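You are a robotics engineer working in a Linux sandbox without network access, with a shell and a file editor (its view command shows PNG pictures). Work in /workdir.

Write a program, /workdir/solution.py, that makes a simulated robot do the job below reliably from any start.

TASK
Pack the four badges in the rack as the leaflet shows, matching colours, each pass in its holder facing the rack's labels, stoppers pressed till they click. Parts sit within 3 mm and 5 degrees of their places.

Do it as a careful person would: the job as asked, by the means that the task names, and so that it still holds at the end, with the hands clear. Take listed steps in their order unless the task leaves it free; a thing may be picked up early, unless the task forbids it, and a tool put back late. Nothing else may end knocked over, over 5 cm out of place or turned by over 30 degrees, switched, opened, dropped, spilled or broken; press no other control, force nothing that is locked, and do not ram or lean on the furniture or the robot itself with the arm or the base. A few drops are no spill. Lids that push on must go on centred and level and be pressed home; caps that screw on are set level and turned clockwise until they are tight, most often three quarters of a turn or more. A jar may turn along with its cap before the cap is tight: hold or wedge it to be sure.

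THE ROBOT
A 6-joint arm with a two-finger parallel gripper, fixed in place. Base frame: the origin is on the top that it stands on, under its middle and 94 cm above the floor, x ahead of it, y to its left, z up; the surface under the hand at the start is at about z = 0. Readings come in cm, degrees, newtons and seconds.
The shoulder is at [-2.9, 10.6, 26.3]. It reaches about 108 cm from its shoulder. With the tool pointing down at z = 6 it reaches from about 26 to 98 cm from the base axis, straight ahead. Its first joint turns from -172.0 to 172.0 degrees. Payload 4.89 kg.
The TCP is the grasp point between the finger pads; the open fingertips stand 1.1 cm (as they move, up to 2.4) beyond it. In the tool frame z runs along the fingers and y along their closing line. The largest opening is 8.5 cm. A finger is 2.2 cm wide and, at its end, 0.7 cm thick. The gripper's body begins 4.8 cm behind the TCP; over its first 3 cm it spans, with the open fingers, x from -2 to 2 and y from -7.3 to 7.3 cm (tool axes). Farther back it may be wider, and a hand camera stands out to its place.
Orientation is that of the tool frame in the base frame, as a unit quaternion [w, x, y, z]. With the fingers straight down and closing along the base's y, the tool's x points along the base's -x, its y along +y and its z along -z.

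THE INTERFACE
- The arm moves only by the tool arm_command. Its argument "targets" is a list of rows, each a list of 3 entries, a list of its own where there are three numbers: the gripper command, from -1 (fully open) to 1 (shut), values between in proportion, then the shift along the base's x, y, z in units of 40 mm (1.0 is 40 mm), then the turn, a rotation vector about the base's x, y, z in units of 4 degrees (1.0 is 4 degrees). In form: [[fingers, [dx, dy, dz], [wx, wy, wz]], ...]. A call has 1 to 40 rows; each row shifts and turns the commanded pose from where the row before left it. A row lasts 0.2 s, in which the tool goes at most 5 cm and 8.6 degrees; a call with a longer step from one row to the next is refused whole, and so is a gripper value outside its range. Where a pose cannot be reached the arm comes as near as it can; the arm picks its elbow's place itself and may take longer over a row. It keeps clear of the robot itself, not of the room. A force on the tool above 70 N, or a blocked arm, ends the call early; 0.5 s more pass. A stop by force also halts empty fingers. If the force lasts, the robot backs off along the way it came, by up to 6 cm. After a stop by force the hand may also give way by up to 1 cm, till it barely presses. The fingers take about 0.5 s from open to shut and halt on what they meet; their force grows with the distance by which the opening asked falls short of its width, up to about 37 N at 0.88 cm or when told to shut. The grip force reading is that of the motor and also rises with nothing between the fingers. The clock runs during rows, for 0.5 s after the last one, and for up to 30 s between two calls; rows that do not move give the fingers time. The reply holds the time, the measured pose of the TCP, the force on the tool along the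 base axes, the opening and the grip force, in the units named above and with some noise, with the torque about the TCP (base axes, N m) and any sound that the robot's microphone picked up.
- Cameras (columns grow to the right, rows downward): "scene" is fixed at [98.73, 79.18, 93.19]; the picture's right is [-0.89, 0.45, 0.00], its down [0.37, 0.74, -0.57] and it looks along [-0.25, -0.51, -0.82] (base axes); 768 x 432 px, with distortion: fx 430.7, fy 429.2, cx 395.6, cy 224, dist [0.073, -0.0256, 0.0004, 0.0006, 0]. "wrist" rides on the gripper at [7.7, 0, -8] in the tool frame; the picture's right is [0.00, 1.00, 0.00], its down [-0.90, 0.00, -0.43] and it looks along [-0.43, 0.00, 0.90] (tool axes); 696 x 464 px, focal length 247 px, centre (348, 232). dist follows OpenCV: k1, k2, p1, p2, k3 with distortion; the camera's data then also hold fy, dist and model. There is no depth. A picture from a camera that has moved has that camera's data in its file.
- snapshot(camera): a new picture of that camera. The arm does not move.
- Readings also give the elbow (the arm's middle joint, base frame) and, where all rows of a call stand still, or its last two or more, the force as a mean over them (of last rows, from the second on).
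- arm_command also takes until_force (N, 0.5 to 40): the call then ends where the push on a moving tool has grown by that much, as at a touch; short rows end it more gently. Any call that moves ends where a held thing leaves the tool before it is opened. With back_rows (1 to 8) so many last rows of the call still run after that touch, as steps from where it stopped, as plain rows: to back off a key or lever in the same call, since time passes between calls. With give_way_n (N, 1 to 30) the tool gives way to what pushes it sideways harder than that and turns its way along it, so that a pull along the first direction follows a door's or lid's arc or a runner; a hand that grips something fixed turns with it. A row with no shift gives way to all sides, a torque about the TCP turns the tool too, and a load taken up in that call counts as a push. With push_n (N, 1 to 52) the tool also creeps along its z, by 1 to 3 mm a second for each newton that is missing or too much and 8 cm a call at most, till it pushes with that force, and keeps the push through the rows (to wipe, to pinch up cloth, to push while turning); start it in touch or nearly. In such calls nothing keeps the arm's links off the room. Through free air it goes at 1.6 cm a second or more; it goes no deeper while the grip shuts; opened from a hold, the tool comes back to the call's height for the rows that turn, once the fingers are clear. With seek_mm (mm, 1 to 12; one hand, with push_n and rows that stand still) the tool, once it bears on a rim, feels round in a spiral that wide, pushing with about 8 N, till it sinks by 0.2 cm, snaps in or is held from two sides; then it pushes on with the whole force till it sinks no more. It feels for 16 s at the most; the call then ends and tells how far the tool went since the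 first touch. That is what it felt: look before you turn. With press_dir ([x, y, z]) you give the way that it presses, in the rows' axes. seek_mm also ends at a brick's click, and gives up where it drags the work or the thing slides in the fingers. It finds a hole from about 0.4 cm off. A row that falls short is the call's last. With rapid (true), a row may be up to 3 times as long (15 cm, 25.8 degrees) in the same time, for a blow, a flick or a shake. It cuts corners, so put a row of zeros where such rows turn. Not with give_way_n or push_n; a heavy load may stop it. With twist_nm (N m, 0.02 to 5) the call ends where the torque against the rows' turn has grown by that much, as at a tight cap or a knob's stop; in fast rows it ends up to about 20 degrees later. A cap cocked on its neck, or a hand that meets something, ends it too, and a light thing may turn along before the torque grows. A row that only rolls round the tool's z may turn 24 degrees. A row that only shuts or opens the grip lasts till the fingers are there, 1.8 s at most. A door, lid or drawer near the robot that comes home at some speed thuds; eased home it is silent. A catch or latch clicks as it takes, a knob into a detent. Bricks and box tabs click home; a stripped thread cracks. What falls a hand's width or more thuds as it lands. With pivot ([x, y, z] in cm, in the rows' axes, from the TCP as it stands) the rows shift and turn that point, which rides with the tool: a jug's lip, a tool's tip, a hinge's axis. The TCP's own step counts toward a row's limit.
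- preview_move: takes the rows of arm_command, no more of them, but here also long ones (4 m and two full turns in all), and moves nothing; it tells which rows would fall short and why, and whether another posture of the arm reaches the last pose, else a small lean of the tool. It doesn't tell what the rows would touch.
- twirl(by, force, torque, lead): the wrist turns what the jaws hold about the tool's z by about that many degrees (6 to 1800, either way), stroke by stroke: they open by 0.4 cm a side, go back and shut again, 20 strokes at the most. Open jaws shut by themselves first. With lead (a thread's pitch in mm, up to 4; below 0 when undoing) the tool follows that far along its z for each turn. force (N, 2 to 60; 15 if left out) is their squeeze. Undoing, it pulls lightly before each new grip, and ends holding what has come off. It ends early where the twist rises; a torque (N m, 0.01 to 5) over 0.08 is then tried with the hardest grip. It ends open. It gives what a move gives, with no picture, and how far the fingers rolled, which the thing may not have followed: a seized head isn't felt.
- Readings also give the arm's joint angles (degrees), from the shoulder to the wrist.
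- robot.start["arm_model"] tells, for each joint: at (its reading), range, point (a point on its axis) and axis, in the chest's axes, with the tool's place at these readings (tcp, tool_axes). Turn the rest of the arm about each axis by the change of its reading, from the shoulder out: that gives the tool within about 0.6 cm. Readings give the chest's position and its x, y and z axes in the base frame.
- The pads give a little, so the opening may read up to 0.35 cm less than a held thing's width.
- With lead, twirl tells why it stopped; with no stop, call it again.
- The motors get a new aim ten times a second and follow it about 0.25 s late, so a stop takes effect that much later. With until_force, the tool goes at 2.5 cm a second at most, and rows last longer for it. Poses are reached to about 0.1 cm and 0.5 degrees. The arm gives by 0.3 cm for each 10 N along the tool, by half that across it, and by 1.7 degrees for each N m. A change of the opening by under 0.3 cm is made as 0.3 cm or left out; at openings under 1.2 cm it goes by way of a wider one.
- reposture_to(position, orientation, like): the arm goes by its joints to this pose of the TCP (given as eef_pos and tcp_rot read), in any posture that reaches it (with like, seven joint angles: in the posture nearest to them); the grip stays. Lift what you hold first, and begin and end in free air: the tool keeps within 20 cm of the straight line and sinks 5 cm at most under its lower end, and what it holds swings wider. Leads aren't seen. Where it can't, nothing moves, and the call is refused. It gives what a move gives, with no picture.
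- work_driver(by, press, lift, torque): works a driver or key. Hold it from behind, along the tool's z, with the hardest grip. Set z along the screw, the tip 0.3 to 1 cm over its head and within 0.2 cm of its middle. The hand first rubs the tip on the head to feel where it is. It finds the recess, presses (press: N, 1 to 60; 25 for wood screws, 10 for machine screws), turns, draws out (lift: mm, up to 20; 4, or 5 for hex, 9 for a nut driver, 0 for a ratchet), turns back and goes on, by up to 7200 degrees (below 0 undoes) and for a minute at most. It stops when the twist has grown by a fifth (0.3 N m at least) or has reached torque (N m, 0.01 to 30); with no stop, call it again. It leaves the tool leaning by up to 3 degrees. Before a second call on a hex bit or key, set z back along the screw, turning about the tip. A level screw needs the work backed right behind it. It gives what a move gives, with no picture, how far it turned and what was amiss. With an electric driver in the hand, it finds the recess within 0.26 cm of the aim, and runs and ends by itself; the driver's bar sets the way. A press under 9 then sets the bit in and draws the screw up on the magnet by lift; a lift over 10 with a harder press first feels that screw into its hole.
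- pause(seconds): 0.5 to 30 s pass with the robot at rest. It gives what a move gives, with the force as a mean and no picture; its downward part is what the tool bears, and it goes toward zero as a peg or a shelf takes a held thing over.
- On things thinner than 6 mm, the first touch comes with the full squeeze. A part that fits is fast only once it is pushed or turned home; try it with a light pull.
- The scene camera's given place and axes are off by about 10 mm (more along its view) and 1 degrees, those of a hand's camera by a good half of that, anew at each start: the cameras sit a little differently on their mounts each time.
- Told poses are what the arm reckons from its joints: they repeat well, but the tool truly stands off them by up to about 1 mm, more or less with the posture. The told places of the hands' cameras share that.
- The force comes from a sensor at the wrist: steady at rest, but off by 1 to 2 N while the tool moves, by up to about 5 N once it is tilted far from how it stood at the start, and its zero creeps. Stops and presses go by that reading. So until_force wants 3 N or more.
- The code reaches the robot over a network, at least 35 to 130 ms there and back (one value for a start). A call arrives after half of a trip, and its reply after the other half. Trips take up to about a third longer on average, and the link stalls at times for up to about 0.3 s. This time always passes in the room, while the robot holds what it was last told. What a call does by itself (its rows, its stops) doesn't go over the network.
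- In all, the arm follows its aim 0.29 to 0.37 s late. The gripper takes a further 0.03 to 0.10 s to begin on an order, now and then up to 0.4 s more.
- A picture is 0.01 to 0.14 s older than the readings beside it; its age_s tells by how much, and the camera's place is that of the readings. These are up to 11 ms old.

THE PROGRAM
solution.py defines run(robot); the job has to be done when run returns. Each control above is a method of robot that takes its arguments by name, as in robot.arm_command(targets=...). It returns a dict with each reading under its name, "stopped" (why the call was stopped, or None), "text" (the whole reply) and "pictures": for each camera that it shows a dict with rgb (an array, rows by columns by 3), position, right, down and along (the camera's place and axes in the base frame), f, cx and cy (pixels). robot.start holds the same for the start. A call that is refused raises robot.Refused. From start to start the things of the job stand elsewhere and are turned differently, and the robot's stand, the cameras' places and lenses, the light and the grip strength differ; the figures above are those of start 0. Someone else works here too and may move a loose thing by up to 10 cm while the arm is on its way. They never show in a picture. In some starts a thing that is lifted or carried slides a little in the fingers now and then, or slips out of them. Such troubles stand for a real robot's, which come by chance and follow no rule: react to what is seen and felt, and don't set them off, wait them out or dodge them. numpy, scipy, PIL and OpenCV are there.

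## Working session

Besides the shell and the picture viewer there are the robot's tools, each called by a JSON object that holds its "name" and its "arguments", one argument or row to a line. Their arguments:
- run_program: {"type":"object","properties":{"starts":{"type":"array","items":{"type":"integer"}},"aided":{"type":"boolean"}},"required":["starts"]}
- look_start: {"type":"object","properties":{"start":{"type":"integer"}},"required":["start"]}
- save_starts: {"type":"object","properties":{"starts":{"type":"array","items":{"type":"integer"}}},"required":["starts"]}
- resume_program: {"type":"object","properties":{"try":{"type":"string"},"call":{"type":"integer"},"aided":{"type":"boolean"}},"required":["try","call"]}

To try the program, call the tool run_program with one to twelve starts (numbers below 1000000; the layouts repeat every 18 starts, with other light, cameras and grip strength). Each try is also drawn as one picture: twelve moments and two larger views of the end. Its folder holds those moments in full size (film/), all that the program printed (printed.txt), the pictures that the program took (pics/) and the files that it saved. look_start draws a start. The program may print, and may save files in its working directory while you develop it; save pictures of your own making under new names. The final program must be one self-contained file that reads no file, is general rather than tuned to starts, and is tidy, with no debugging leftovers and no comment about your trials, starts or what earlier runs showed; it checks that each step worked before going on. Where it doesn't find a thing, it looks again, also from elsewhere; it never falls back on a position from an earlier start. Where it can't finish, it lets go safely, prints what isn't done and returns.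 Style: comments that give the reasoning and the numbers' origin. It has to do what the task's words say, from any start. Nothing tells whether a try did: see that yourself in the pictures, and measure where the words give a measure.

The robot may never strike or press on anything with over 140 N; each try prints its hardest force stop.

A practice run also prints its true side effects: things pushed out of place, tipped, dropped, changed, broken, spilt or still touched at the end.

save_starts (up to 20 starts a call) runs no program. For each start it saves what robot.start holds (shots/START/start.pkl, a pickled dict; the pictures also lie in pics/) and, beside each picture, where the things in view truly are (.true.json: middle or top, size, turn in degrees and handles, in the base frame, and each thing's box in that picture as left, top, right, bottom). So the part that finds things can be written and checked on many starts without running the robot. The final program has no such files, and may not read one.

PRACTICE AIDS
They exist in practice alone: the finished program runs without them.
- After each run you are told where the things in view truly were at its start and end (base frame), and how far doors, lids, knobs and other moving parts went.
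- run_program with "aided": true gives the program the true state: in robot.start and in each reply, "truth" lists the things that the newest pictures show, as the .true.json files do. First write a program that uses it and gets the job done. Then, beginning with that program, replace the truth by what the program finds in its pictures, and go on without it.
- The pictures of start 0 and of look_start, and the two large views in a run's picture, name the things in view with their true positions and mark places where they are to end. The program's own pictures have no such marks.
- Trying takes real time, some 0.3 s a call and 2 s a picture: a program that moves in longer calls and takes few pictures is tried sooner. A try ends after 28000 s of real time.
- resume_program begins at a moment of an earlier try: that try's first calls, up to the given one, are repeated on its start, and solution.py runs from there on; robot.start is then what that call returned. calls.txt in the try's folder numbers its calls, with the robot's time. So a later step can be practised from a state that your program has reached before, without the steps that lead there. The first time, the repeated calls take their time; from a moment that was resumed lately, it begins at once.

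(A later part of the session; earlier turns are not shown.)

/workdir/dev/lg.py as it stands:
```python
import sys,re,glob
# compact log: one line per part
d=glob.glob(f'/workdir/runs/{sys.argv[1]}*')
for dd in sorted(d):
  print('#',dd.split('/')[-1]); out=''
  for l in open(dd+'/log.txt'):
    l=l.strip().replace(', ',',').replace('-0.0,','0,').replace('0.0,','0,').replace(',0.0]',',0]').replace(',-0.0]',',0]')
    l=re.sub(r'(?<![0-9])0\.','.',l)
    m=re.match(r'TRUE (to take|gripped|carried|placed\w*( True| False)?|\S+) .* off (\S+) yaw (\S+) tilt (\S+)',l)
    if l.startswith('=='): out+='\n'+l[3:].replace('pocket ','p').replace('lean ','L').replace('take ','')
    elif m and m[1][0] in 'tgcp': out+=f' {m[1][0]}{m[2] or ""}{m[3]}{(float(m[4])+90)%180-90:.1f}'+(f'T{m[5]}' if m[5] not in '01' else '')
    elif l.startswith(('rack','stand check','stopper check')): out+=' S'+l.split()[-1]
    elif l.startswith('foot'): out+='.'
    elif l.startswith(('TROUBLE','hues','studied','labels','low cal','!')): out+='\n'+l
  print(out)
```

```bash
cd /workdir; python dev/lg.py 022 | cut -c1-190 | tail -n +10 | grep -v "truth \[\]" | uniq | head -32; grep "stopper?" runs/022_start0/log.txt | head -6
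```

```text
studied bundle [66.1,64.68,96.45] .77
hues [[.05,0,-1.27],[.52,-.4,-.87],[-.36,-.27,-1.05],[-.22,.35,-.91]] votes [-3.39,-5.05,-2.15,-2.64]
bundle (-4.8,4.2) ('orange',180) p0 L.0 S.79 t[.09,0,0]0.4 g[.1,.11,0]0.4 c[.02,.17,0]0.1 S.73... p[-.01,-.1,0]0.0
bundle (4.8,4.2) ('blue',180) p2 L.0 S.81 t[.1,.03,0]0.3 g[.11,.21,0]0.1
! setback a part slipped out of the fingers
bundle (4.8,4.2) ('blue',180) p2 L.0 S.68 t[.14,.01,0]-0.6 g[.15,.12,0]-0.3 c[.22,.15,0]-0.2 S.79... p[-.02,.19,0]0.0
bundle (-4.8,-4.2) ('black',180) p1 L5.0 S.78 t[.03,.04,0]0.4 g[.03,.09,0]0.4 c[.07,.13,.04]0.1 S.71... p[.1,.1,0]0.0
bundle (4.8,-4.2) ('green',180) p3 L20.0 S.75 t[.09,.03,0]0.3 g[.1,.18,0]0.5 c[.03,.13,.06]-0.3 S1.0... p[.05,-.03,0]0.0
studied pass [68.42,44.89,87.24] .67
hues [[-.57,.58,-.9],[-.77,-.69,-1.17],[.71,-1.44,-1.03],[.14,-.17,-1.49]] votes [-6.95,-8.14,-4.08,-6.28]
pass (-3.8,3.0) ('green',180) p3 L.0 S.7 t[.04,.15,.02]0.0T2 g[.05,.03,.02]0.2 c[.04,-.01,.02]0.0 S.73....... p[.2,-.02,.02]0.0
pass (-3.8,-3.0) ('blue',180) p2 L.0 S.88 t[.06,-.08,.02]-0.1T2 g[.06,-.06,.02]-0.1
! hand 405.1 27.0 [.06,-.05,-.49] tilt 0 [17.4,26.0] w .08 c[.06,-.05,-.49]0.2 S.64....... p[.01,.13,-.08]-0.1
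pass (3.8,3.0) ('black',180) p1 L.0 S.81 t[.05,-.02,.02]-0.1T2 g[.05,-.07,.02]0.0 c[.06,0,-.02]-0.2 S.65....... p[.2,.11,.02]-0.1
pass (3.8,-3.0) ('orange',180) p0 L.0 S.93 t[.06,-.15,.02]0.0T2 g[.06,-.07,.02]-0.2 c[.05,-.02,-.03]0.0 S.65....... p[.1,-.1,.02]0.0
stopper [70.13,18.61,30.63] p3 L.0 S1.0 t[0,.02,.05]0.2 g[0,.03,.05]0.5 c[-.03,-.03,0]-0.2 S.74.. p True[0,-.09,.05]-0.1
stopper [60.25,23.7,96.64] p2 L.0 S1.0 t[.02,.05,.05]0.3 g[.01,.06,.05]0.5 c[.02,.03,-.02]0.0 S.73.. p True[0,.04,.05]-0.1
stopper [52.99,3.42,102.72] p1 L.0 S1.0 t[.03,.07,.05]0.0 g[.01,.06,.05]0.2 c[.02,-.04,.01]-0.2 S.58.. p True[.02,.04,.05]-0.1
! setback no stopper is in sight
TROUBLE no stopper is in sight
  stopper? [70.13, 18.61, 30.63] 0.87 0.85 [-0.03, 0.06, 0.16]
  stopper? [60.25, 23.7, 96.64] 0.75 0.93 [-0.03, 0.06, 0.19]
  stopper? [19.47, 30.46, 0.89] 0.72 0.46 [0.02, 0.16, -2.79]
  stopper? [52.99, 3.42, 102.72] 0.67 0.8 [-0.03, 0.07, 0.07]
  stopper? [16.36, 30.43, -0.12] 0.63 0.32 [0.0, 0.11, -2.77]
  stopper? [62.35, 23.74, 96.7] 0.62 0.14 [-0.01, 0.01, -0.27]
```

```bash
cd /workdir; ls; wc -l src/*.py solution.py; cat build.py; cat src/a_base.py src/b_shapes.py
```

```text
build.py
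data
dev
pics
runs
shots
solution.py
src
start0
v
   130 src/a_base.py
   101 src/b_shapes.py
   347 src/c_vision.py
   109 src/d_reach.py
   110 src/e_arm.py
   275 src/f_kit.py
   339 src/g_pack.py
  1411 solution.py
  2822 total
import glob,re,sys
def build(debug=True,extra=''):
    t=''.join(open(f).read() for f in sorted(glob.glob('/workdir/src/*.py')))
    if not debug:
        t=re.sub(r'(?ms)^[ \t]*#DBG\{\n.*?^[ \t]*#DBG\}\n','',t)
        t=''.join(l for l in t.splitlines(True) if '#DBG' not in l)
    return t+extra
if __name__=='__main__':
    extra=open(sys.argv[2]).read() if len(sys.argv)>2 else ''
    open('/workdir/solution.py','w').write(build(sys.argv[1]!='final',extra))
"""Packs four badges: sleeves, lanyard bundles, passes and stoppers, in the leaflet's order.

Lengths are in cm and angles in degrees; a pose is a 4 x 4 matrix in the base frame, and the
table top is z = 0.  Each thing's own frame has x along its width, y towards its front and its
origin in the middle of its foot.
"""
import collections
import functools
import itertools

import cv2
import numpy as np
from scipy import fft
from scipy.optimize import linear_sum_assignment
from scipy.spatial.transform import Rotation

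UP = np.array([0.0, 0.0, 1.0])


class Trouble(Exception):
    """A step did not work; the text says what was seen or felt."""


class Dropped(Trouble):
    """What the fingers held has left them."""


# ---------------------------------------------------------------------------------- poses

def shift(x=0.0, y=0.0, z=0.0):
    pose = np.eye(4)
    pose[:3, 3] = x, y, z
    return pose


def turn(x=0.0, y=0.0, z=0.0):
    """The pose that turns by this rotation vector."""
    pose = np.eye(4)
    pose[:3, :3] = cv2.Rodrigues(np.radians([x, y, z]).astype(float))[0]
    return pose


def flat(x, y, yaw):
    """A thing that stands on the table."""
    return shift(x, y) @ turn(z=yaw)


def inv(pose):
    back = np.eye(4)
    back[:3, :3] = pose[:3, :3].T
    back[:3, 3] = -pose[:3, 3] @ pose[:3, :3]
    return back


def apply(pose, points):
    return np.asarray(points, float) @ pose[:3, :3].T + pose[:3, 3]


def yaw_of(pose):
    return np.degrees(np.arctan2(pose[1, 0], pose[0, 0]))


def step_between(a, b):
    """The shift and the rotation vector, in base axes, that take pose a to pose b."""
    return b[:3, 3] - a[:3, 3], Rotation.from_matrix(b[:3, :3] @ a[:3, :3].T).as_rotvec(degrees=True)


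def gap(a, b):
    """How far two poses are apart: (cm, degrees)."""
    return tuple(np.linalg.norm(part) for part in step_between(a, b))


def between(a, b, t):
    move, spin = step_between(a, b)
    pose = turn(*spin * t) @ a
    pose[:3, 3] = a[:3, 3] + move * t
    return pose


def raised(pose, z):
    return shift(z=z) @ pose


def pose_of(position, columns):
    pose = shift(*position)
    u, _, v = np.linalg.svd(np.array(columns, float).T)
    pose[:3, :3] = u @ v
    return pose


# Fingers straight down, closing along y; the camera is then on the -x side and looks towards +x.
DOWN = np.diag([-1.0, 1.0, -1.0, 1.0])
#DBG{
import pickle, time
_LOG = []; _N = [0]; _TRUTH = [None]; _TAG = ['']
def log(*a):
    if isinstance(a[0], str) and a[0] == 'cmd':
        o = a[3]; _CLK[0] = o['clock']
        a = ('  cmd', a[1], a[2] or '', o['clock'], o['eef_pos'], 'F', o['wrist_force'], o['ft_torque'], 'w', o['width'], o['grasp_force'], (o['stopped'] or '').replace('the force on the tool changed by as much as was asked; the commanded pose now lies on the row\'s line, as far along as the tool got', 'touch'), o.get('heard', ''))
    with open('log.txt', 'a') as f:
        print(*[np.round(x, 2).tolist() if isinstance(x, (np.ndarray, np.floating)) else x for x in a], file=f)
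_CLK = [0]
def keep(view, shot):
    view.number = _N[0]; _N[0] += 1; _TRUTH[0] = shot.get('truth'); view.truth = _TRUTH[0]
    pic = dict(shot['pictures']['wrist']); pic['rgb'] = cv2.imencode('.png', pic['rgb'])[1]
    pickle.dump(dict(picture=pic, width=view.opening, truth=view.truth, mount=view.mount.true, tag=_TAG[0], state=state()), open('v%03d.pkl' % view.number, 'wb'))
    log('look', view.number, _TAG[0], view.tool[:3, 3])
    return view
_HELD = []; _P = [None]; _LAST = [None]
def in_hand(arm):
    if _HELD and arm.reply.get('truth'):
        _TRUTH[0] = arm.reply['truth']; pose = arm.pose @ inv(_HELD[1]); T = tparts(_HELD[0]); c = apply(pose, (0, 0, _HELD[2] / 2))
        if T:
            t = min(T, key=lambda t: np.linalg.norm(t[1][:3, 3] - c))[0]; off = apply(inv(pose), t['centre']) - (0, 0, _HELD[2] / 2)
            if _LAST[0] is not None and (np.abs(off - _LAST[0])[[0, 2]].max() > 0.25): log('! hand', _CLK[0], arm.pose[2, 3].round(), off, 'tilt', t['tilt'], t['foot_top_z'], 'w', arm.opening, arm.reply['stopped'] or '', arm.reply.get('heard', ''))
            _LAST[0] = off
    else: _LAST[0] = None
def state():
    if _P[0] is None: return None
    k = _P[0].kit
    return dict(rack=k.rack, leaflet=k.leaflet, stands={K.name: (s.pose, dict(s.parts)) for K, s in k.stands.items()}, stoppers=list(k.stoppers), packed=list(k.packed), labels=k.labels, grasp=_P[0].grasp)
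def xyy(T): return np.array([T[0, 3], T[1, 3], yaw_of(T)])
def tparts(kind):
    return [(t, shift(*t['centre'])) for t in _TRUTH[0] or [] if [k for k in ('stopper', 'sleeve', 'bundle', 'pass') if k in t['name']][0] == kind]
def tcheck(label, kind, pose, height):
    c = apply(pose, (0, 0, height / 2)); T = tparts(kind)
    if T:
        t = min(T, key=lambda t: np.linalg.norm(t[1][:3, 3] - c))[0]
        log('TRUE', label, t['name'], 'off', apply(inv(pose), t['centre']) - (0, 0, height / 2), 'yaw', round(float((t['yaw'] + 180 - yaw_of(pose) + 180) % 360 - 180), 1), 'tilt', t['tilt'], t['foot_top_z'])
#DBG}

# --------------------------------------------------------------------------------- shapes

def outline(x, y, half_x, half_y, z):
    """The four edges of a level rectangle."""
    corners = [(x + a * half_x, y + b * half_y, z) for a, b in ((-1, -1), (1, -1), (1, 1), (-1, 1))]
    return list(zip(corners, corners[1:] + corners[:1]))


def block(x, y, half_x, half_y, z0, z1):
    return (x - half_x, y - half_y, z0), (x + half_x, y + half_y, z1)


def filled(blocks, spacing):
    """Points all through the blocks."""
    return np.array([p for low, high in blocks for p in itertools.product(
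        *(np.linspace(a, b, 1 + int(np.ceil(abs(b - a) / spacing))) for a, b in zip(low, high)))])


def walls(x, y, outer, inner, top):
    """The four walls of a pocket, as blocks."""
    (a, b), (c, d) = outer, inner
    return ([block(x, y + s * (b + d) / 2, a, (b - d) / 2, 0, top) for s in (-1, 1)]
            + [block(x + s * (a + c) / 2, y, (a - c) / 2, b, 0, top) for s in (-1, 1)])


class Shape:
    """The edges that a thing shows, as points with tangents, and the blocks that hide them."""

    def __init__(self, edges, blocks=(), spacing=0.5):
        points, tangents = [], []
        for start, end in np.array(edges, float):
            length = np.linalg.norm(end - start)
            count = max(1, int(length / spacing))
            points += [start + (end - start) * (k + 1) / (count + 1) for k in range(count)]
            tangents += [(end - start) / length] * count
        self.points, self.tangents = np.array(points), np.array(tangents)
        self.blocks = np.array(blocks, float).reshape(-1, 2, 3)


# All sizes below were measured by fitting these outlines to calibrated close-ups of the kit.
POCKET_X = (15.6, 5.2, -5.2, -15.6)     # the rack's pockets, left to right as seen from its labels


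def rack_shape():
    edges, blocks = outline(0, 0, 21.2, 3.2, 1.2), [block(0, 0, 21.2, 3.2, -1, 1.2)]
    for x in POCKET_X:
        edges += outline(x, 0, 4.9, 1.745, 4.0) + outline(x, 0, 4.25, 1.1, 3.75)
        blocks += walls(x, 0, (4.9, 1.745), (4.25, 1.1), 3.75)
    return Shape(edges, blocks)


def leaflet_shape():
    """The board's outline and its long printed lines."""
    lines = [((-21, 0), (21, 0)), ((-21, 30), (21, 30)), ((-21, 0), (-21, 30)), ((21, 0), (21, 30)),
             ((-20, 26.8), (20, 26.8)), ((-20, 13.6), (20, 13.6)), ((-20, 7.2), (-6.4, 7.2)), ((-20, 5.3), (-6.4, 5.3))]
    return Shape([apply(LEAFLET_LEAN, [(x, 0, z) for x, z in line]) for line in lines], spacing=1.0)


def patch(half_x, y, z0, z1):
    """Points all over an upright rectangle on a part's face."""
    return filled([((-half_x, y, z0), (half_x, y, z1))], 0.4)


# How a thing is gripped by its faces: the height of its top, how far below that the fingertips
# go, the opening to come with, and the width that the gripper then reads.
Hold = collections.namedtuple("Hold", "top depth opening width")


class Kind:
    """One sort of part, and the stand with four slots that it comes in (all widths are halves)."""

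    def __init__(self, name, size, hold, opaque, slot, outer, inner, top):
        self.name, self.size, self.hold, self.top = name, size, Hold(size[2], *hold), top
        self.opaque = [block(0, 0, *b) for b in opaque]     # what it hides, leaning either way in its slot
        self.base = (slot[0] + outer[0] + 0.25, slot[1] + outer[1] + 0.85)
        self.slots = [(a * slot[0], b * slot[1]) for a in (-1, 1) for b in (-1, 1)]
        edges, blocks = outline(0, 0, *self.base, 1.0), [block(0, 0, *self.base, -1, 1.0)]
        for x, y in self.slots:
            edges += outline(x, y, *outer, top) + outline(x, y, *inner, top)
            blocks += walls(x, y, outer, inner, top)
        self.stand = Shape(edges, blocks)
        # The stand is pulled by an empty slot: by its outer wall if a finger fits in, else by both walls.
        thickness = outer[1] - inner[1] if inner[1] > 1 else 2 * outer[1]
        self.handle, self.handle_offset = Hold(top, 1.3, thickness + 1.8, thickness), outer[1] - thickness / 2


LEAFLET_LEAN = turn(x=31)
RACK, LEAFLET = rack_shape(), leaflet_shape()
SLEEVE = Kind("sleeve", (4.2, 1.05, 11.6), (2.6, 4.5, 2.1), [],
              slot=(5.3, 3.8), outer=(4.8, 1.65), inner=(4.3, 1.15), top=2.8)
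BUNDLE = Kind("bundle", (3.7, 0.65, 10.4), (1.9, 2.5, 0.16), [(3.8, 0.8, 0, 5.8), (3.6, 0.45, 0, 10.5)],
              slot=(4.8, 4.2), outer=(4.1, 0.8), inner=(3.7, 0.4), top=2.8)
PASS = Kind("pass", (2.7, 0.04, 8.56), (1.8, 2.5, 0.08), [(2.8, 0.15, 0, 4), (2.8, 0.35, 4, 8.6)],
            slot=(3.8, 3.0), outer=(3.3, 0.57), inner=(2.85, 0.12), top=3.2)
STOPPER = Shape(outline(0, 0, 4.2, 1.05, 1.7) + outline(0, 0, 4.2, 1.05, 0.6),
                [block(0, 0, 4.2, 1.05, 0.6, 1.7)], 0.3)
STOPPER_SIZE = (4.2, 1.05, 1.7)
# A stopper is held by its head alone: fingertips lower than that would land on the sleeve's rim.
STOPPER_HOLD = Hold(1.7, 0.95, 4.0, 2.1)
RIM = 12.8                              # the top of a sleeve in the rack
```

```bash
cd /workdir; cat src/c_vision.py
```

```text
# --------------------------------------------------------------------------------- seeing

def finger_tip(opening):
    """How far the fingertips stand beyond the TCP: they swing on 5.7 cm links."""
    return np.sqrt(5.715 ** 2 - (opening / 2 - 0.49) ** 2) - 3.3 + 0.1 * opening / 8.5


def hand_blocks(opening):
    """The gripper in the tool frame: pad, finger and links of each side, and the palm."""
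    tip, y = finger_tip(opening), opening / 2
    side = [((-1.1, y, tip - 3.75), (1.1, y + 0.7, tip)),
            ((-1.35, y + 0.4, tip - 6.0), (1.35, y + 1.5, tip - 1.3)),
            ((-1.35, y + 0.4, tip - 6.0), (1.35, y + 3.0, tip - 4.0)),
            ((-2.0, y - 0.3, tip - 8.0), (2.0, y + 3.3, tip - 4.9)),
            ((-2.0, 0.0, -9.0), (2.0, 5.8 + 0.3 * y, -4.8))]
    mirrored = [((a[0], -b[1], a[2]), (b[0], -a[1], b[2])) for a, b in side]
    return np.array(side + mirrored + [((-3.8, -3.8, -9.0), (2.0, 3.8, -4.8))])


def corners_of(low, high):
    return np.array(list(itertools.product(*zip(low, high))))


class Mount:
    """Where the wrist camera sits on the tool: as the robot tells it, and as measured."""

    def __init__(self, start):
        picture, model = start["pictures"]["wrist"], start["arm_model"]
        tool = pose_of(np.add(model["tcp"], start["chest position"]), model["tool_axes"])
        self.told = inv(tool) @ camera_pose(picture)
        # One reading's turn is rough; the camera's axes on the tool are known to be these.
        self.told[:3, :3] = (turn(y=-25.45) @ turn(z=90))[:3, :3]
        self.true = self.told.copy()
        self.margin = 30                # px kept clear round the gripper until it is calibrated


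def camera_pose(picture):
    return pose_of(picture["position"], [picture["right"], picture["down"], picture["along"]])


class View:
    """A wrist picture, with the tool's pose and the opening at which it was taken."""

    def __init__(self, picture, opening, mount):
        self.rgb, self.opening, self.mount = picture["rgb"], opening, mount
        self.tool = camera_pose(picture) @ inv(mount.told)
        self.f = picture["f"]
        self.centre = np.array([picture["cx"], picture["cy"]]) - 0.5    # pixel middles are whole
        # The square root evens out the grain between light and dark.
        self.image = cv2.GaussianBlur(np.sqrt(self.rgb.astype(np.float32) + 4), (0, 0), 0.6)
        rows = cv2.blur(self.image, (1, 5))
        self.grain = float(np.median(np.linalg.norm(np.diff(rows[::3], axis=1), axis=2)))
        self._free = None

    @property
    def camera(self):
        return self.tool @ self.mount.true

    def pixels(self, in_camera):
        return in_camera[..., :2] / np.maximum(in_camera[..., 2:], 0.5) * self.f + self.centre

    def project(self, points):
        return self.pixels(apply(inv(self.camera), points))

    @property
    def free(self):
        """1 where the picture shows the room and not the gripper."""
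        if self._free is None or self._free[0] != self.mount.margin:
            mask = np.zeros(self.rgb.shape[:2], np.uint8)
            for low, high in hand_blocks(self.opening):
                uv = self.pixels(apply(inv(self.mount.true), corners_of(low, high)))
                cv2.fillConvexPoly(mask, cv2.convexHull(np.round(uv).astype(np.int32)), 1)
            mask = cv2.distanceTransform(1 - mask, cv2.DIST_L2, 3) > self.mount.margin
            mask[:4] = mask[-4:] = mask[:, :4] = mask[:, -4:] = False
            self._free = self.mount.margin, mask.astype(np.uint8)
        return self._free[1]

    def shows(self, points, hiders=()):
        """Which points lie in the picture, hidden neither by the gripper nor by (pose, blocks)."""
        in_camera = apply(inv(self.camera), points)
        u, v = np.round(self.pixels(in_camera)).astype(int).T
        rows, columns = self.free.shape
        seen = (in_camera[:, 2] > 2) & (self.free[v.clip(0, rows - 1), u.clip(0, columns - 1)] > 0)
        for pose, blocks in hiders:
            if len(blocks) and seen.any():
                back = inv(pose)
                seen[seen] = ~blocked(apply(back, points[seen]), apply(back, self.camera[:3, 3]), blocks)
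        return seen

    def colours(self, points):
        return sample(self.image, self.project(points)[None])[0] ** 2

    def white(self):
        """The table's colour: that of the picture's lighter part."""
        colours = self.image[::4, ::4][self.free[::4, ::4] > 0] ** 2
        return np.median(colours[colours.sum(1) >= np.percentile(colours.sum(1), 50)], 0)

    def woodness(self):
        """0 to 1.  Wood's log(red / green) lies about 0.2 above that of the table and the floor."""
        warm = cv2.GaussianBlur(2 * np.log(self.image[..., 0] / self.image[..., 1]), (0, 0), 1)
        return np.clip((warm - np.median(warm[self.free > 0]) - 0.06) / 0.07, 0, 1)


def sample(image, uv, how=cv2.INTER_LINEAR):
    uv = uv.astype(np.float32)
    return cv2.remap(image, uv[..., 0], uv[..., 1], how, borderMode=cv2.BORDER_REPLICATE)


def blocked(points, eye, blocks):
    """Whether the sight lines from the points to the eye pass through any of the blocks."""
    rays = eye - points
    rays[np.abs(rays) < 1e-9] = 1e-9
    blocks = np.asarray(blocks, float)
    a = (blocks[:, 0] + 0.03 - points[:, None]) / rays[:, None]
    b = (blocks[:, 1] - 0.03 - points[:, None]) / rays[:, None]
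    enter, leave = np.minimum(a, b).max(2), np.maximum(a, b).min(2)
    return ((leave > enter) & (leave > 0) & (enter < 1)).any(1)


def nearest_edges(view, uv, tangent, reach):
    """For each pixel the normal, the way along it to the likeliest edge, and a weight, 0 to 1."""
    normal = np.c_[-tangent[:, 1], tangent[:, 0]]
    steps = np.arange(-reach - 1, reach + 1.01, 0.5)
    across = uv[:, None] + normal[:, None] * steps[:, None]
    profile = sum(sample(view.image, across + k * tangent[:, None], cv2.INTER_CUBIC) for k in range(-2, 3)) / 5
    slope, steps = np.linalg.norm(profile[:, 2:] - profile[:, :-2], axis=2), steps[1:-1]
    middle = slope[:, 1:-1]
    merit = middle * np.exp(-0.5 * (steps[1:-1] / (0.6 * reach)) ** 2)
    merit *= (middle >= slope[:, 2:]) & (middle > slope[:, :-2])
    row, best = np.arange(len(uv)), merit.argmax(1) + 1
    a, b, c = (slope[row, best + k] for k in (-1, 0, 1))
    offset = steps[best] + 0.25 * (a - c) / np.minimum(a - 2 * b + c, -1e-6)
    weight = np.clip((b - 2 * view.grain) / (0.15 + 2 * view.grain), 0, 1) * (merit.max(1) > 0)
    return normal, np.where(weight > 0, offset, 0), weight


Match = collections.namedtuple("Match", "view points tangents normal edge weight")


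def match_edges(view, shape, pose, reach, hiders=()):
    """The shape's visible points, each with the picture's edge next to it (or None)."""
    points = apply(pose, shape.points)
    uv = view.project(points)
    along = view.project(points + 0.1 * shape.tangents @ pose[:3, :3].T) - uv
    length = np.linalg.norm(along, axis=1)
    seen = view.shows(points, [(pose, shape.blocks), *hiders]) & (length > 0.1)
    if not seen.any():
        return None
    normal, offset, weight = nearest_edges(view, uv[seen], along[seen] / length[seen, None], reach)
    return Match(view, shape.points[seen], shape.tangents[seen], normal, uv[seen] + normal * offset[:, None], weight)


def misfit(match, pose):
    """Pixel distances from the edges, and how they change with the thing's and the camera's pose."""
    view, points, _, normal, edge, _ = match
    to_camera = inv(view.camera) @ pose
    c = apply(to_camera, points)
    pull = np.c_[normal, -(normal * c[:, :2]).sum(1) / c[:, 2]] * (view.f / c[:, 2:])
    own, degree = pull @ to_camera[:3, :3], np.pi / 180
    slopes = np.c_[own, np.cross(points, own) * degree, -pull, np.cross(pull, c) * degree]
    return ((view.pixels(c) - edge) * normal).sum(1), slopes


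def settle(matches, pose, doubt, spread, moved):
    """Robust Gauss-Newton steps on the pose and, with twelve doubts, on the camera's mount too.

    doubt holds how unsure the first guess is (cm and degrees, in the thing's axes; 0 is fixed),
    spread the pixel distance at which an edge counts half, moved the corrections so far.
    """
    free = np.flatnonzero(doubt)
    stiffness = 1 / np.asarray(doubt, float)[free] ** 2
    for _ in range(3):
        errors, slopes = (np.concatenate(part) for part in zip(*(misfit(m, pose) for m in matches)))
        weight = np.concatenate([m.weight for m in matches]) / (1 + (errors / spread) ** 2)
        slopes, change = slopes[:, free], np.zeros(12)
        change[free] = -np.linalg.solve(slopes.T @ (slopes * weight[:, None]) + np.diag(stiffness),
                                        slopes.T @ (weight * errors) + stiffness * moved[free])
        moved += change
        pose = pose @ shift(*change[:3]) @ turn(*change[3:6])
        if len(doubt) > 6:
            mount = matches[0].view.mount
            mount.true = mount.true @ shift(*change[6:9]) @ turn(*change[9:])
    return pose


ON_TABLE = (1.0, 1.0, 0, 0, 0, 5.0)     # doubts of a thing that can only slide and turn
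CALIBRATION = ON_TABLE + (0.3,) * 6     # the same, and those of the camera's mount


class Fit:
    """A shape's pose refined on the edges in some views.

    support is the share of its visible points that lie on an edge: the lesser of the shares
    along and across it, since a thing that has slid along itself still matches its long edges.
    """

    def __init__(self, views, shape, pose, doubt=ON_TABLE, reaches=(3, 2, 2), hiders=()):
        self.pose, self.support, self.matches = pose, 0.0, []
        moved = np.zeros(12)
        for reach in reaches:
            matches = [m for m in (match_edges(v, shape, self.pose, reach, hiders) for v in views) if m]
            if not matches:
                return
            self.pose = settle(matches, self.pose, doubt, 0.2 * reach, moved)
        hits = np.concatenate([m.weight * (np.abs(misfit(m, self.pose)[0]) < 1) for m in matches])
        along = np.concatenate([np.abs(m.tangents[:, 0]) > 0.7 for m in matches])
        self.support = min(hits[part].sum() / max(part.sum(), 6) for part in (along, ~along))
        self.matches = matches


def edge_field(views, origin, cell, size, z, wooden, hiders):
    """The edges in the level plane z as a map: strength times exp(2i * direction)."""
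    y, x = np.mgrid[:size[0], :size[1]]
    grid = np.dstack([origin[0] + cell * x, origin[1] + cell * y, np.full(size, z)])
    field, total = np.zeros(size, np.complex64), np.full(size, 1e-9, np.float32)
    for view in views:
        uv = view.project(grid)
        coarse = grid[::4, ::4]
        seen = view.shows(coarse.reshape(-1, 3), hiders).reshape(coarse.shape[:2])
        if not seen.any():
            continue
        seen = np.repeat(np.repeat(seen, 4, 0), 4, 1)[:size[0], :size[1]] & (sample(view.free, uv) > 0)
        distance = np.linalg.norm(grid - view.camera[:3, 3], axis=2)
        blur = 0.4 * cell * view.f / distance[seen].min(initial=100)
        image = sample(cv2.GaussianBlur(view.image, (0, 0), blur), uv)
        slope = cv2.Sobel(image, -1, 1, 0, scale=1 / 8) + 1j * cv2.Sobel(image, -1, 0, 1, scale=1 / 8)
        edges = (slope ** 2).sum(2)
        edges /= np.abs(edges) + (0.4 if wooden else 0.12) ** 2
        if wooden:
            edges *= sample(cv2.dilate(view.woodness(), np.ones((5, 5))), uv)
        weight = seen * (50 / distance) ** 3
        field += edges * weight
        total += weight
    return field / total


def search(views, shape, centre, radius, yaws, count, cell=0.4, wooden=False, hiders=(), apart=2.0):
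    """The likeliest poses of a shape on the table, by correlating its level edges with the views'."""
    level = np.abs(shape.tangents[:, 2]) < 1e-6
    points, tangents = shape.points[level], shape.tangents[level]
    extent = np.linalg.norm(points[:, :2], axis=1).max()
    size = (cv2.getOptimalDFTSize(int(2 * (radius + extent) / cell) + 2),) * 2
    origin = np.asarray(centre[:2]) - cell * (size[0] // 2)
    heights = np.unique(points[:, 2].round(2))
    spectra = [fft.fft2(edge_field(views, origin, cell, size, z, wooden, hiders)) for z in heights]
    best, best_yaw = np.full(size, -1.0), np.zeros(size)
    for yaw in yaws:
        column, row = np.round(apply(turn(z=yaw), points)[:, :2] / cell).astype(int).T
        normal = -((tangents[:, 0] + 1j * tangents[:, 1]) * np.exp(1j * np.radians(yaw))) ** 2
        product = 0
        for z, spectrum in zip(heights, spectra):
            stencil, here = np.zeros(size, np.complex64), np.abs(points[:, 2] - z) < 0.01
            np.add.at(stencil, (row[here], column[here]), normal[here])
            product = product + spectrum * fft.fft2(stencil).conj()
        score = fft.ifft2(product).real / len(points)
        best_yaw[score > best] = yaw
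        best = np.maximum(best, score)
    y, x = np.mgrid[:size[0], :size[1]] * cell + origin[::-1, None, None]
    best[np.hypot(x - centre[0], y - centre[1]) > radius] = -1
    found = []
    for _ in range(count):
        at = np.unravel_index(best.argmax(), size)
        found.append((best[at], flat(x[at], y[at], best_yaw[at])))
        best[np.hypot(x - x[at], y - y[at]) < apart] = -1
    return found


def locate(views, shape, pose, radius, spin, hiders, wooden=True):
    """The best fit of a shape within a radius and a turn of a pose; hiders(pose) tells what hides it.

    Edges side by side trap a fit that starts 0.3 cm off, so it starts from several likely places.
    """
    cell = 0.15 if radius < 3 else 0.3
    yaws = yaw_of(pose) + np.arange(-spin, spin + 0.1, 7 * cell)
    guesses = search(views, shape, pose[:2, 3], radius, yaws, 5, cell, wooden, hiders(pose) if radius < 3 else (), 3 * cell)
    return max((Fit(views, shape, guess, hiders=hiders(guess)) for guess in [pose] + [g for _, g in guesses]),
               key=lambda fit: fit.support)


def wood_map(views, origin, cell, size):
    """The wood that the views show, from above, at about the height of the rack's walls."""
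    y, x = np.mgrid[:size[0], :size[1]]
    grid = np.dstack([origin[0] + cell * x, origin[1] + cell * y, np.full(size, 2.5)])
    wood, total = np.zeros(size, np.float32), np.full(size, 1e-9, np.float32)
    for view in views:
        in_camera = apply(inv(view.camera), grid)
        uv = view.pixels(in_camera)
        steepness = view.camera[2, 3] / np.linalg.norm(in_camera, axis=2)
        weight = (in_camera[..., 2] > 2) * sample(view.free, uv, cv2.INTER_NEAREST) * steepness ** 8
        wood += weight * sample(view.woodness(), uv)
        total += weight
    return wood / total


def rough_rack(views):
    """The rack as the only bar of wood 42 cm long with bare table round it; None if there is none."""
    origin, cell = (-40, -110), 0.6
    wood = wood_map(views, origin, cell, (366, 260))
    y, x = np.mgrid[-43:44, -43:44] * cell
    best, pose = 0.55, None             # a whole rack scores over 0.8, a stand about 0.4
    for yaw in range(0, 180, 3):
        along, across = np.abs(apply(turn(z=-yaw), np.dstack([x, y, 0 * x]))[..., :2]).transpose(2, 0, 1)
        bar = (along < 21) & (across < 2.2)
        ring = (along < 24) & (across < 7) & ((along > 22) | (across > 4.5))
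        score = cv2.filter2D(wood, -1, (bar / bar.sum() - ring / ring.sum()).astype(np.float32))
        row, column = np.unravel_index(score.argmax(), score.shape)
        if score[row, column] > best:
            best, pose = score[row, column], flat(origin[0] + cell * column, origin[1] + cell * row, yaw)
    return pose


def calibrate(views, rack, leeway):
    """Measures the camera's mount on the rack, seen with the hand turned in different ways.

    Each view first finds the rack by itself, within leeway of the given pose; then one rack pose
    and one mount have to explain the edges of all of them.  Returns that joint fit.
    """
    matches = []
    for view in views:
        if view.shows(apply(rack, RACK.points)).mean() > 0.4:
            (_, pose), = search([view], RACK, rack[:2, 3], leeway, yaw_of(rack) + np.arange(-5, 6), 1, wooden=True)
            fit = Fit([view], RACK, pose, (1, 1, 1, 0, 0, 3), (4, 3, 2))
            if fit.support > 0.4:
                matches += fit.matches
    if len(matches) < 2:
        raise Trouble("the rack shows in too few pictures to calibrate the camera")
    moved = np.zeros(12)
    for spread in (20, 4, 1):
        rack = settle(matches, rack, CALIBRATION, spread, moved)
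    views[0].mount.margin = 5
    return Fit([match.view for match in matches], RACK, rack, CALIBRATION, (3, 2, 2))


def tint(views, pose, points, normal, hiders):
    """The colour of a flat patch against the table's, as (weight, log ratios) for each view of it."""
    points, normal = apply(pose, points), pose[:3, :3] @ normal
    found = []
    for view in views:
        sight = view.camera[:3, 3] - points.mean(0)
        distance = np.linalg.norm(sight)
        seen = view.shows(points, hiders)
        if seen.mean() > 0.6 and sight @ normal > 0.25 * distance:
            colour = np.median(view.colours(points[seen]), 0)
            found.append((view, sight @ normal / distance ** 3, np.log(colour / view.white)))
    return found
```

```bash
cd /workdir; cat src/d_reach.py src/e_arm.py
```

```text
# ------------------------------------------------------------------------------- reaching

# The arm's build, read off robot.start["arm_model"]: where its first two axes cross, its
# links' lengths and the ranges of its six joints, each less a few degrees.
SHOULDER = np.array([6.0, 0.0, 26.3])
UPPER_ARM, FOREARM, WRIST_SIDE, WRIST_OUT, HAND = 42.5, 39.2, 13.4, 10.0, 24.2
JOINT_RANGES = np.array([(-168, 168), (-93, 110), (8, 162), (-64, 271), (15, 165), (-174, 174)])


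def cross(a, b):
    return np.array([a[1] * b[2] - a[2] * b[1], a[2] * b[0] - a[0] * b[2], a[0] * b[1] - a[1] * b[0]])


def forward(joints):
    """The tool's pose at these joint angles, and the links as (from, to, radius)."""
    base, shoulder, elbow, pitch, swing, roll = np.radians(joints)
    out = np.array([np.cos(base), np.sin(base), 0])
    side = cross(UP, out)
    bend = SHOULDER + UPPER_ARM * (out * np.sin(shoulder) + UP * np.cos(shoulder))
    wrist = bend + FOREARM * (out * np.sin(shoulder + elbow) + UP * np.cos(shoulder + elbow))
    link = out * np.cos(shoulder + elbow - pitch) - UP * np.sin(shoulder + elbow - pitch)
    z = side * np.cos(swing) + cross(side, link) * np.sin(swing)
    x = -link * np.cos(roll) + cross(link, z) * np.sin(roll)
    knuckle = wrist + WRIST_SIDE * side + WRIST_OUT * link
    tool = shift(*knuckle + HAND * z)
    tool[:3, :3] = np.c_[x, cross(z, x), z]
    return tool, [(SHOULDER + 13.8 * side, bend + 13.8 * side, 5.0), (bend + 2 * side, bend + 15 * side, 5.8),
                  (bend, wrist, 3.9), (wrist - 1.3 * side, wrist + WRIST_SIDE * side, 4.0),
                  (knuckle - 12 * link, knuckle, 4.0), (knuckle - 2 * z, knuckle + 13.5 * z, 4.0)]


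def inverse(tool):
    """The joint angles for a tool pose, elbow up as at the start; None if it is out of reach."""
    x, z = tool[:3, 0], tool[:3, 2]
    knuckle = tool[:3, 3] - HAND * z - SHOULDER
    radius = np.hypot(*knuckle[:2])
    if radius < WRIST_SIDE + 3:
        return None
    base = np.arctan2(knuckle[1], knuckle[0]) - np.arcsin(WRIST_SIDE / radius)
    out = np.array([np.cos(base), np.sin(base), 0])
    side = cross(UP, out)
    link = cross(z, side) / max(np.linalg.norm(cross(z, side)), 1e-9)
    a, b = (knuckle - WRIST_OUT * link) @ out, (knuckle - WRIST_OUT * link)[2]
    elbow = np.arccos(np.clip((a * a + b * b - UPPER_ARM ** 2 - FOREARM ** 2) / (2 * UPPER_ARM * FOREARM), -1, 1))
    shoulder = np.arctan2(a, b) - np.arctan2(FOREARM * np.sin(elbow), UPPER_ARM + FOREARM * np.cos(elbow))
    joints = np.degrees([base, shoulder, elbow, shoulder + elbow - np.arctan2(-link[2], link @ out),
                         np.arccos(z @ side), np.arctan2(x @ cross(link, z), -x @ link)])
    return joints if ((joints > JOINT_RANGES[:, 0]) & (joints < JOINT_RANGES[:, 1])).all() else None


@functools.lru_cache(maxsize=None)
def hand_balls(opening):
    """The gripper and its camera as balls (x, y, z, radius) in the tool frame."""
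    points = filled(hand_blocks(opening), 2.2)
    radius = np.where(points[:, 2] > -2.5, 0.0, 0.4)    # nothing to spare at the fingertips
    return np.vstack([np.c_[points, radius], [8.5, 0, -9.5, 3.8], [5.0, 0, -11.0, 3.5]])


# The robot's own plate and the mast on it, measured in pictures, and the table.
FIXTURES = [(np.eye(4), [block(0, -4, 15.5, 19, 0, 10.3), block(-9, -16, 5, 5, 0, 120),
                         block(0, 0, 300, 300, -9, 0)])]


class Room:
    """What the arm has to keep clear of, as (pose, blocks)."""

    def __init__(self, things):
        things = [(inv(pose), b) for pose, blocks in [*FIXTURES, *things] for b in blocks]
        self.turns = np.array([back[:3, :3].T for back, _ in things])
        self.middles = np.array([np.mean(b, 0) - back[:3, 3] for back, b in things])[:, None]
        self.halves = np.array([np.subtract(b[1], b[0]) / 2 for _, b in things])[:, None]

    def distance(self, points):
        """How far each point is from the nearest thing; below 0 inside it."""
        outside = np.abs(points @ self.turns - self.middles) - self.halves
        return (np.linalg.norm(np.maximum(outside, 0), axis=2) + np.minimum(outside.max(2), 0)).min(0)

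    def clearance(self, joints, opening, load=()):
        """The least distance from the arm, and from the points of its load, to anything."""
        tool, links = forward(joints)
        hand = np.vstack([hand_balls(opening), np.c_[np.reshape(load, (-1, 3)), np.zeros(len(load))]])
        points, radii = [apply(tool, hand[:, :3])], [hand[:, 3]]
        column = np.linalg.norm(points[0] - points[0].clip([*SHOULDER[:2], 0], SHOULDER), axis=1) - 8
        for a, b, radius in links:
            points.append(np.linspace(a, b, 2 + int(np.linalg.norm(b - a) / 2.5)))
            radii.append(np.full(len(points[-1]), radius))
        return min((self.distance(np.vstack(points)) - np.concatenate(radii)).min(), (column - radii[0]).min())

    def admits(self, tools, opening, spare=0.3):
        """Whether the arm reaches all these tool poses, touching nothing, with travel left for corrections."""
        joints = [inverse(tool) for tool in tools]
        if any(q is None for q in joints):
            return False
        travel_left = np.minimum(joints - JOINT_RANGES[:, 0], JOINT_RANGES[:, 1] - joints)
        return ((travel_left > (4, 4, 9, 4, 10, 4)).all() and np.ptp(joints, axis=0)[5] < 150
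                and all(self.clearance(q, opening) > spare for q in joints))


def grasps(hold, most):
    """Tool poses, in the thing's frame, for a grip on its top edge; the upright ones first.

    A grip on the faces leaves the hand free to lean in their plane, which adds up to 14 cm of reach.
    """
    for lean in sorted(range(-most, most + 1, 5), key=abs):
        corner = 1.1 * abs(np.sin(np.radians(lean)))    # a leaning fingertip's corner goes lower
        for flip in (0, 180):
            yield (shift(z=hold.top - hold.depth + corner) @ turn(y=lean) @ turn(z=flip) @ DOWN
                   @ shift(z=-finger_tip(hold.width)))

# --------------------------------------------------------------------------------- moving

def perch(tool, height):
    """The joints for this tool pose raised to a height, and drawn in if that is out of reach."""
    inward = np.r_[SHOULDER[:2] - tool[:2, 3], 0]
    for share in (0, 0.03, 0.06, 0.1, 0.15, 0.2, 0.3, -0.2, -0.5):
        joints = inverse(shift(*inward * share) @ raised(tool, max(height - tool[2, 3], 0)))
        if joints is not None:
            return joints
    return None


def glide(start, goal):
    """Joint angles from start to goal, so close together that each step fits in one row."""
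    probes = [forward(q)[0] for q in np.linspace(start, goal, 7)]
    rows = 6 * max(max(np.divide(gap(a, b), (4.0, 7.5))) for a, b in zip(probes, probes[1:]))
    return list(np.linspace(start, goal, 2 + int(rows))[1:])


class Arm:
    """The robot's moves and pictures, and its newest readings."""

    def __init__(self, robot):
        self.robot, self.reply, self.mount = robot, robot.start, Mount(robot.start)
        self.fingers, self.aim = -1.0, self.pose    # as commanded; each row counts from the aim
        self.held = 0.0                 # the width of what it holds
        self.load = ()                  # points all through that, in the tool frame

    @property
    def pose(self):
        w, x, y, z = self.reply["tcp_rot"]
        return pose_of(self.reply["eef_pos"], Rotation.from_quat([x, y, z, w]).as_matrix().T)

    @property
    def joints(self):
        return np.delete(self.reply["joint angles"], 2)     # the third reading is a dummy

    @property
    def opening(self):
        return self.reply["width"]

    def follow(self, poses, rest=1, **options):
        """One row to each pose and some at rest.  Returns whether nothing stopped the arm."""
        rows = []
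        for pose in poses:
            # The robot rounds each row to 0.01 cm; unless the aim does too, the errors add up.
            move, spin = (part.round(2) for part in step_between(self.aim, pose))
            rows.append([self.fingers, (move / 4).tolist(), (spin / 4).tolist()])
            self.aim = shift(*self.aim[:3, 3] + move) @ turn(*spin) @ shift(*-self.aim[:3, 3]) @ self.aim
        rows += [[self.fingers, [0, 0, 0], [0, 0, 0]]] * rest
        for first in range(0, len(rows), 40):
            self.reply = self.robot.arm_command(targets=rows[first:first + 40], **options)
            log('cmd', len(rows), options, self.reply); in_hand(self)  #DBG
            if self.reply["stopped"]:
                self.aim = self.pose
            if self.held and (self.opening < self.held / 2 or "left the tool" in (self.reply["stopped"] or "")):
                self.held, self.load = 0.0, ()
                raise Dropped("a part slipped out of the fingers")
            if self.reply["stopped"]:
                return False
        log('      lag', *step_between(self.aim, self.pose))  #DBG
        return True

    def straight(self, target, step=2.0, **options):
        start = self.aim
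        rows = 1 + int(max(np.divide(gap(start, target), (step, 3 * step))))
        if self.follow([between(start, target, (k + 1) / rows) for k in range(rows)], **options):
            return True
        if "on the row's line" in self.reply["stopped"]:    # a touch leaves the aim abreast of the tool
            way = step_between(start, target)[0]
            self.aim = between(start, target, step_between(start, self.pose)[0] @ way / (way @ way))
        return False

    def rise(self, height, step=2.0, **options):
        return self.straight(raised(self.aim, height), step, **options)

    def route(self, target, room):
        """Joint angles to the target: the direct way if it is clear, else over the top of things."""
        opening, load = np.ceil(self.opening * 2) / 2, self.load
        start, goal = self.joints, inverse(target)
        if goal is None:
            return None
        # The lagging arm cuts corners, so the way keeps 2 cm clear unless its ends have less.
        spare = min(2.0, *(room.clearance(q, opening, load) - 0.2 for q in (start, goal)))
        for height in (0, 22, 30, 38, 46, 56):
            stops = [start, *([perch(self.pose, height), perch(target, height)] if height else []), goal]
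            if all(q is not None for q in stops):
                way = [q for a, b in zip(stops, stops[1:]) for q in glide(a, b)]
                halves = [(a + b) / 2 for a, b in zip([start, *way], way)]
                if all(room.clearance(q, opening, load) > spare for q in way + halves):
                    return way
        return None

    def travel(self, target, room):
        self.aim = between(self.aim, self.pose, 0.5)    # takes up what touches have left unknown
        way = self.route(target, room)
        if way is None:
            raise Trouble("no clear way for the arm")
        if not self.follow([forward(q)[0] for q in way[:-1]] + [target], rest=2):
            raise Trouble(f"stopped on the way: {self.reply['stopped']}")

    def grip(self, opening):
        self.fingers, self.held, self.load = float(np.clip(1 - opening / 4.25, -1, 1)), 0.0, ()
        self.follow([], rest=2)

    def look(self):
        shot = self.robot.snapshot(camera="wrist")  #DBG
        return keep(View(shot["pictures"]["wrist"], self.opening, self.mount), shot)  #DBG
        return View(self.robot.snapshot(camera="wrist")["pictures"]["wrist"], self.opening, self.mount)
```

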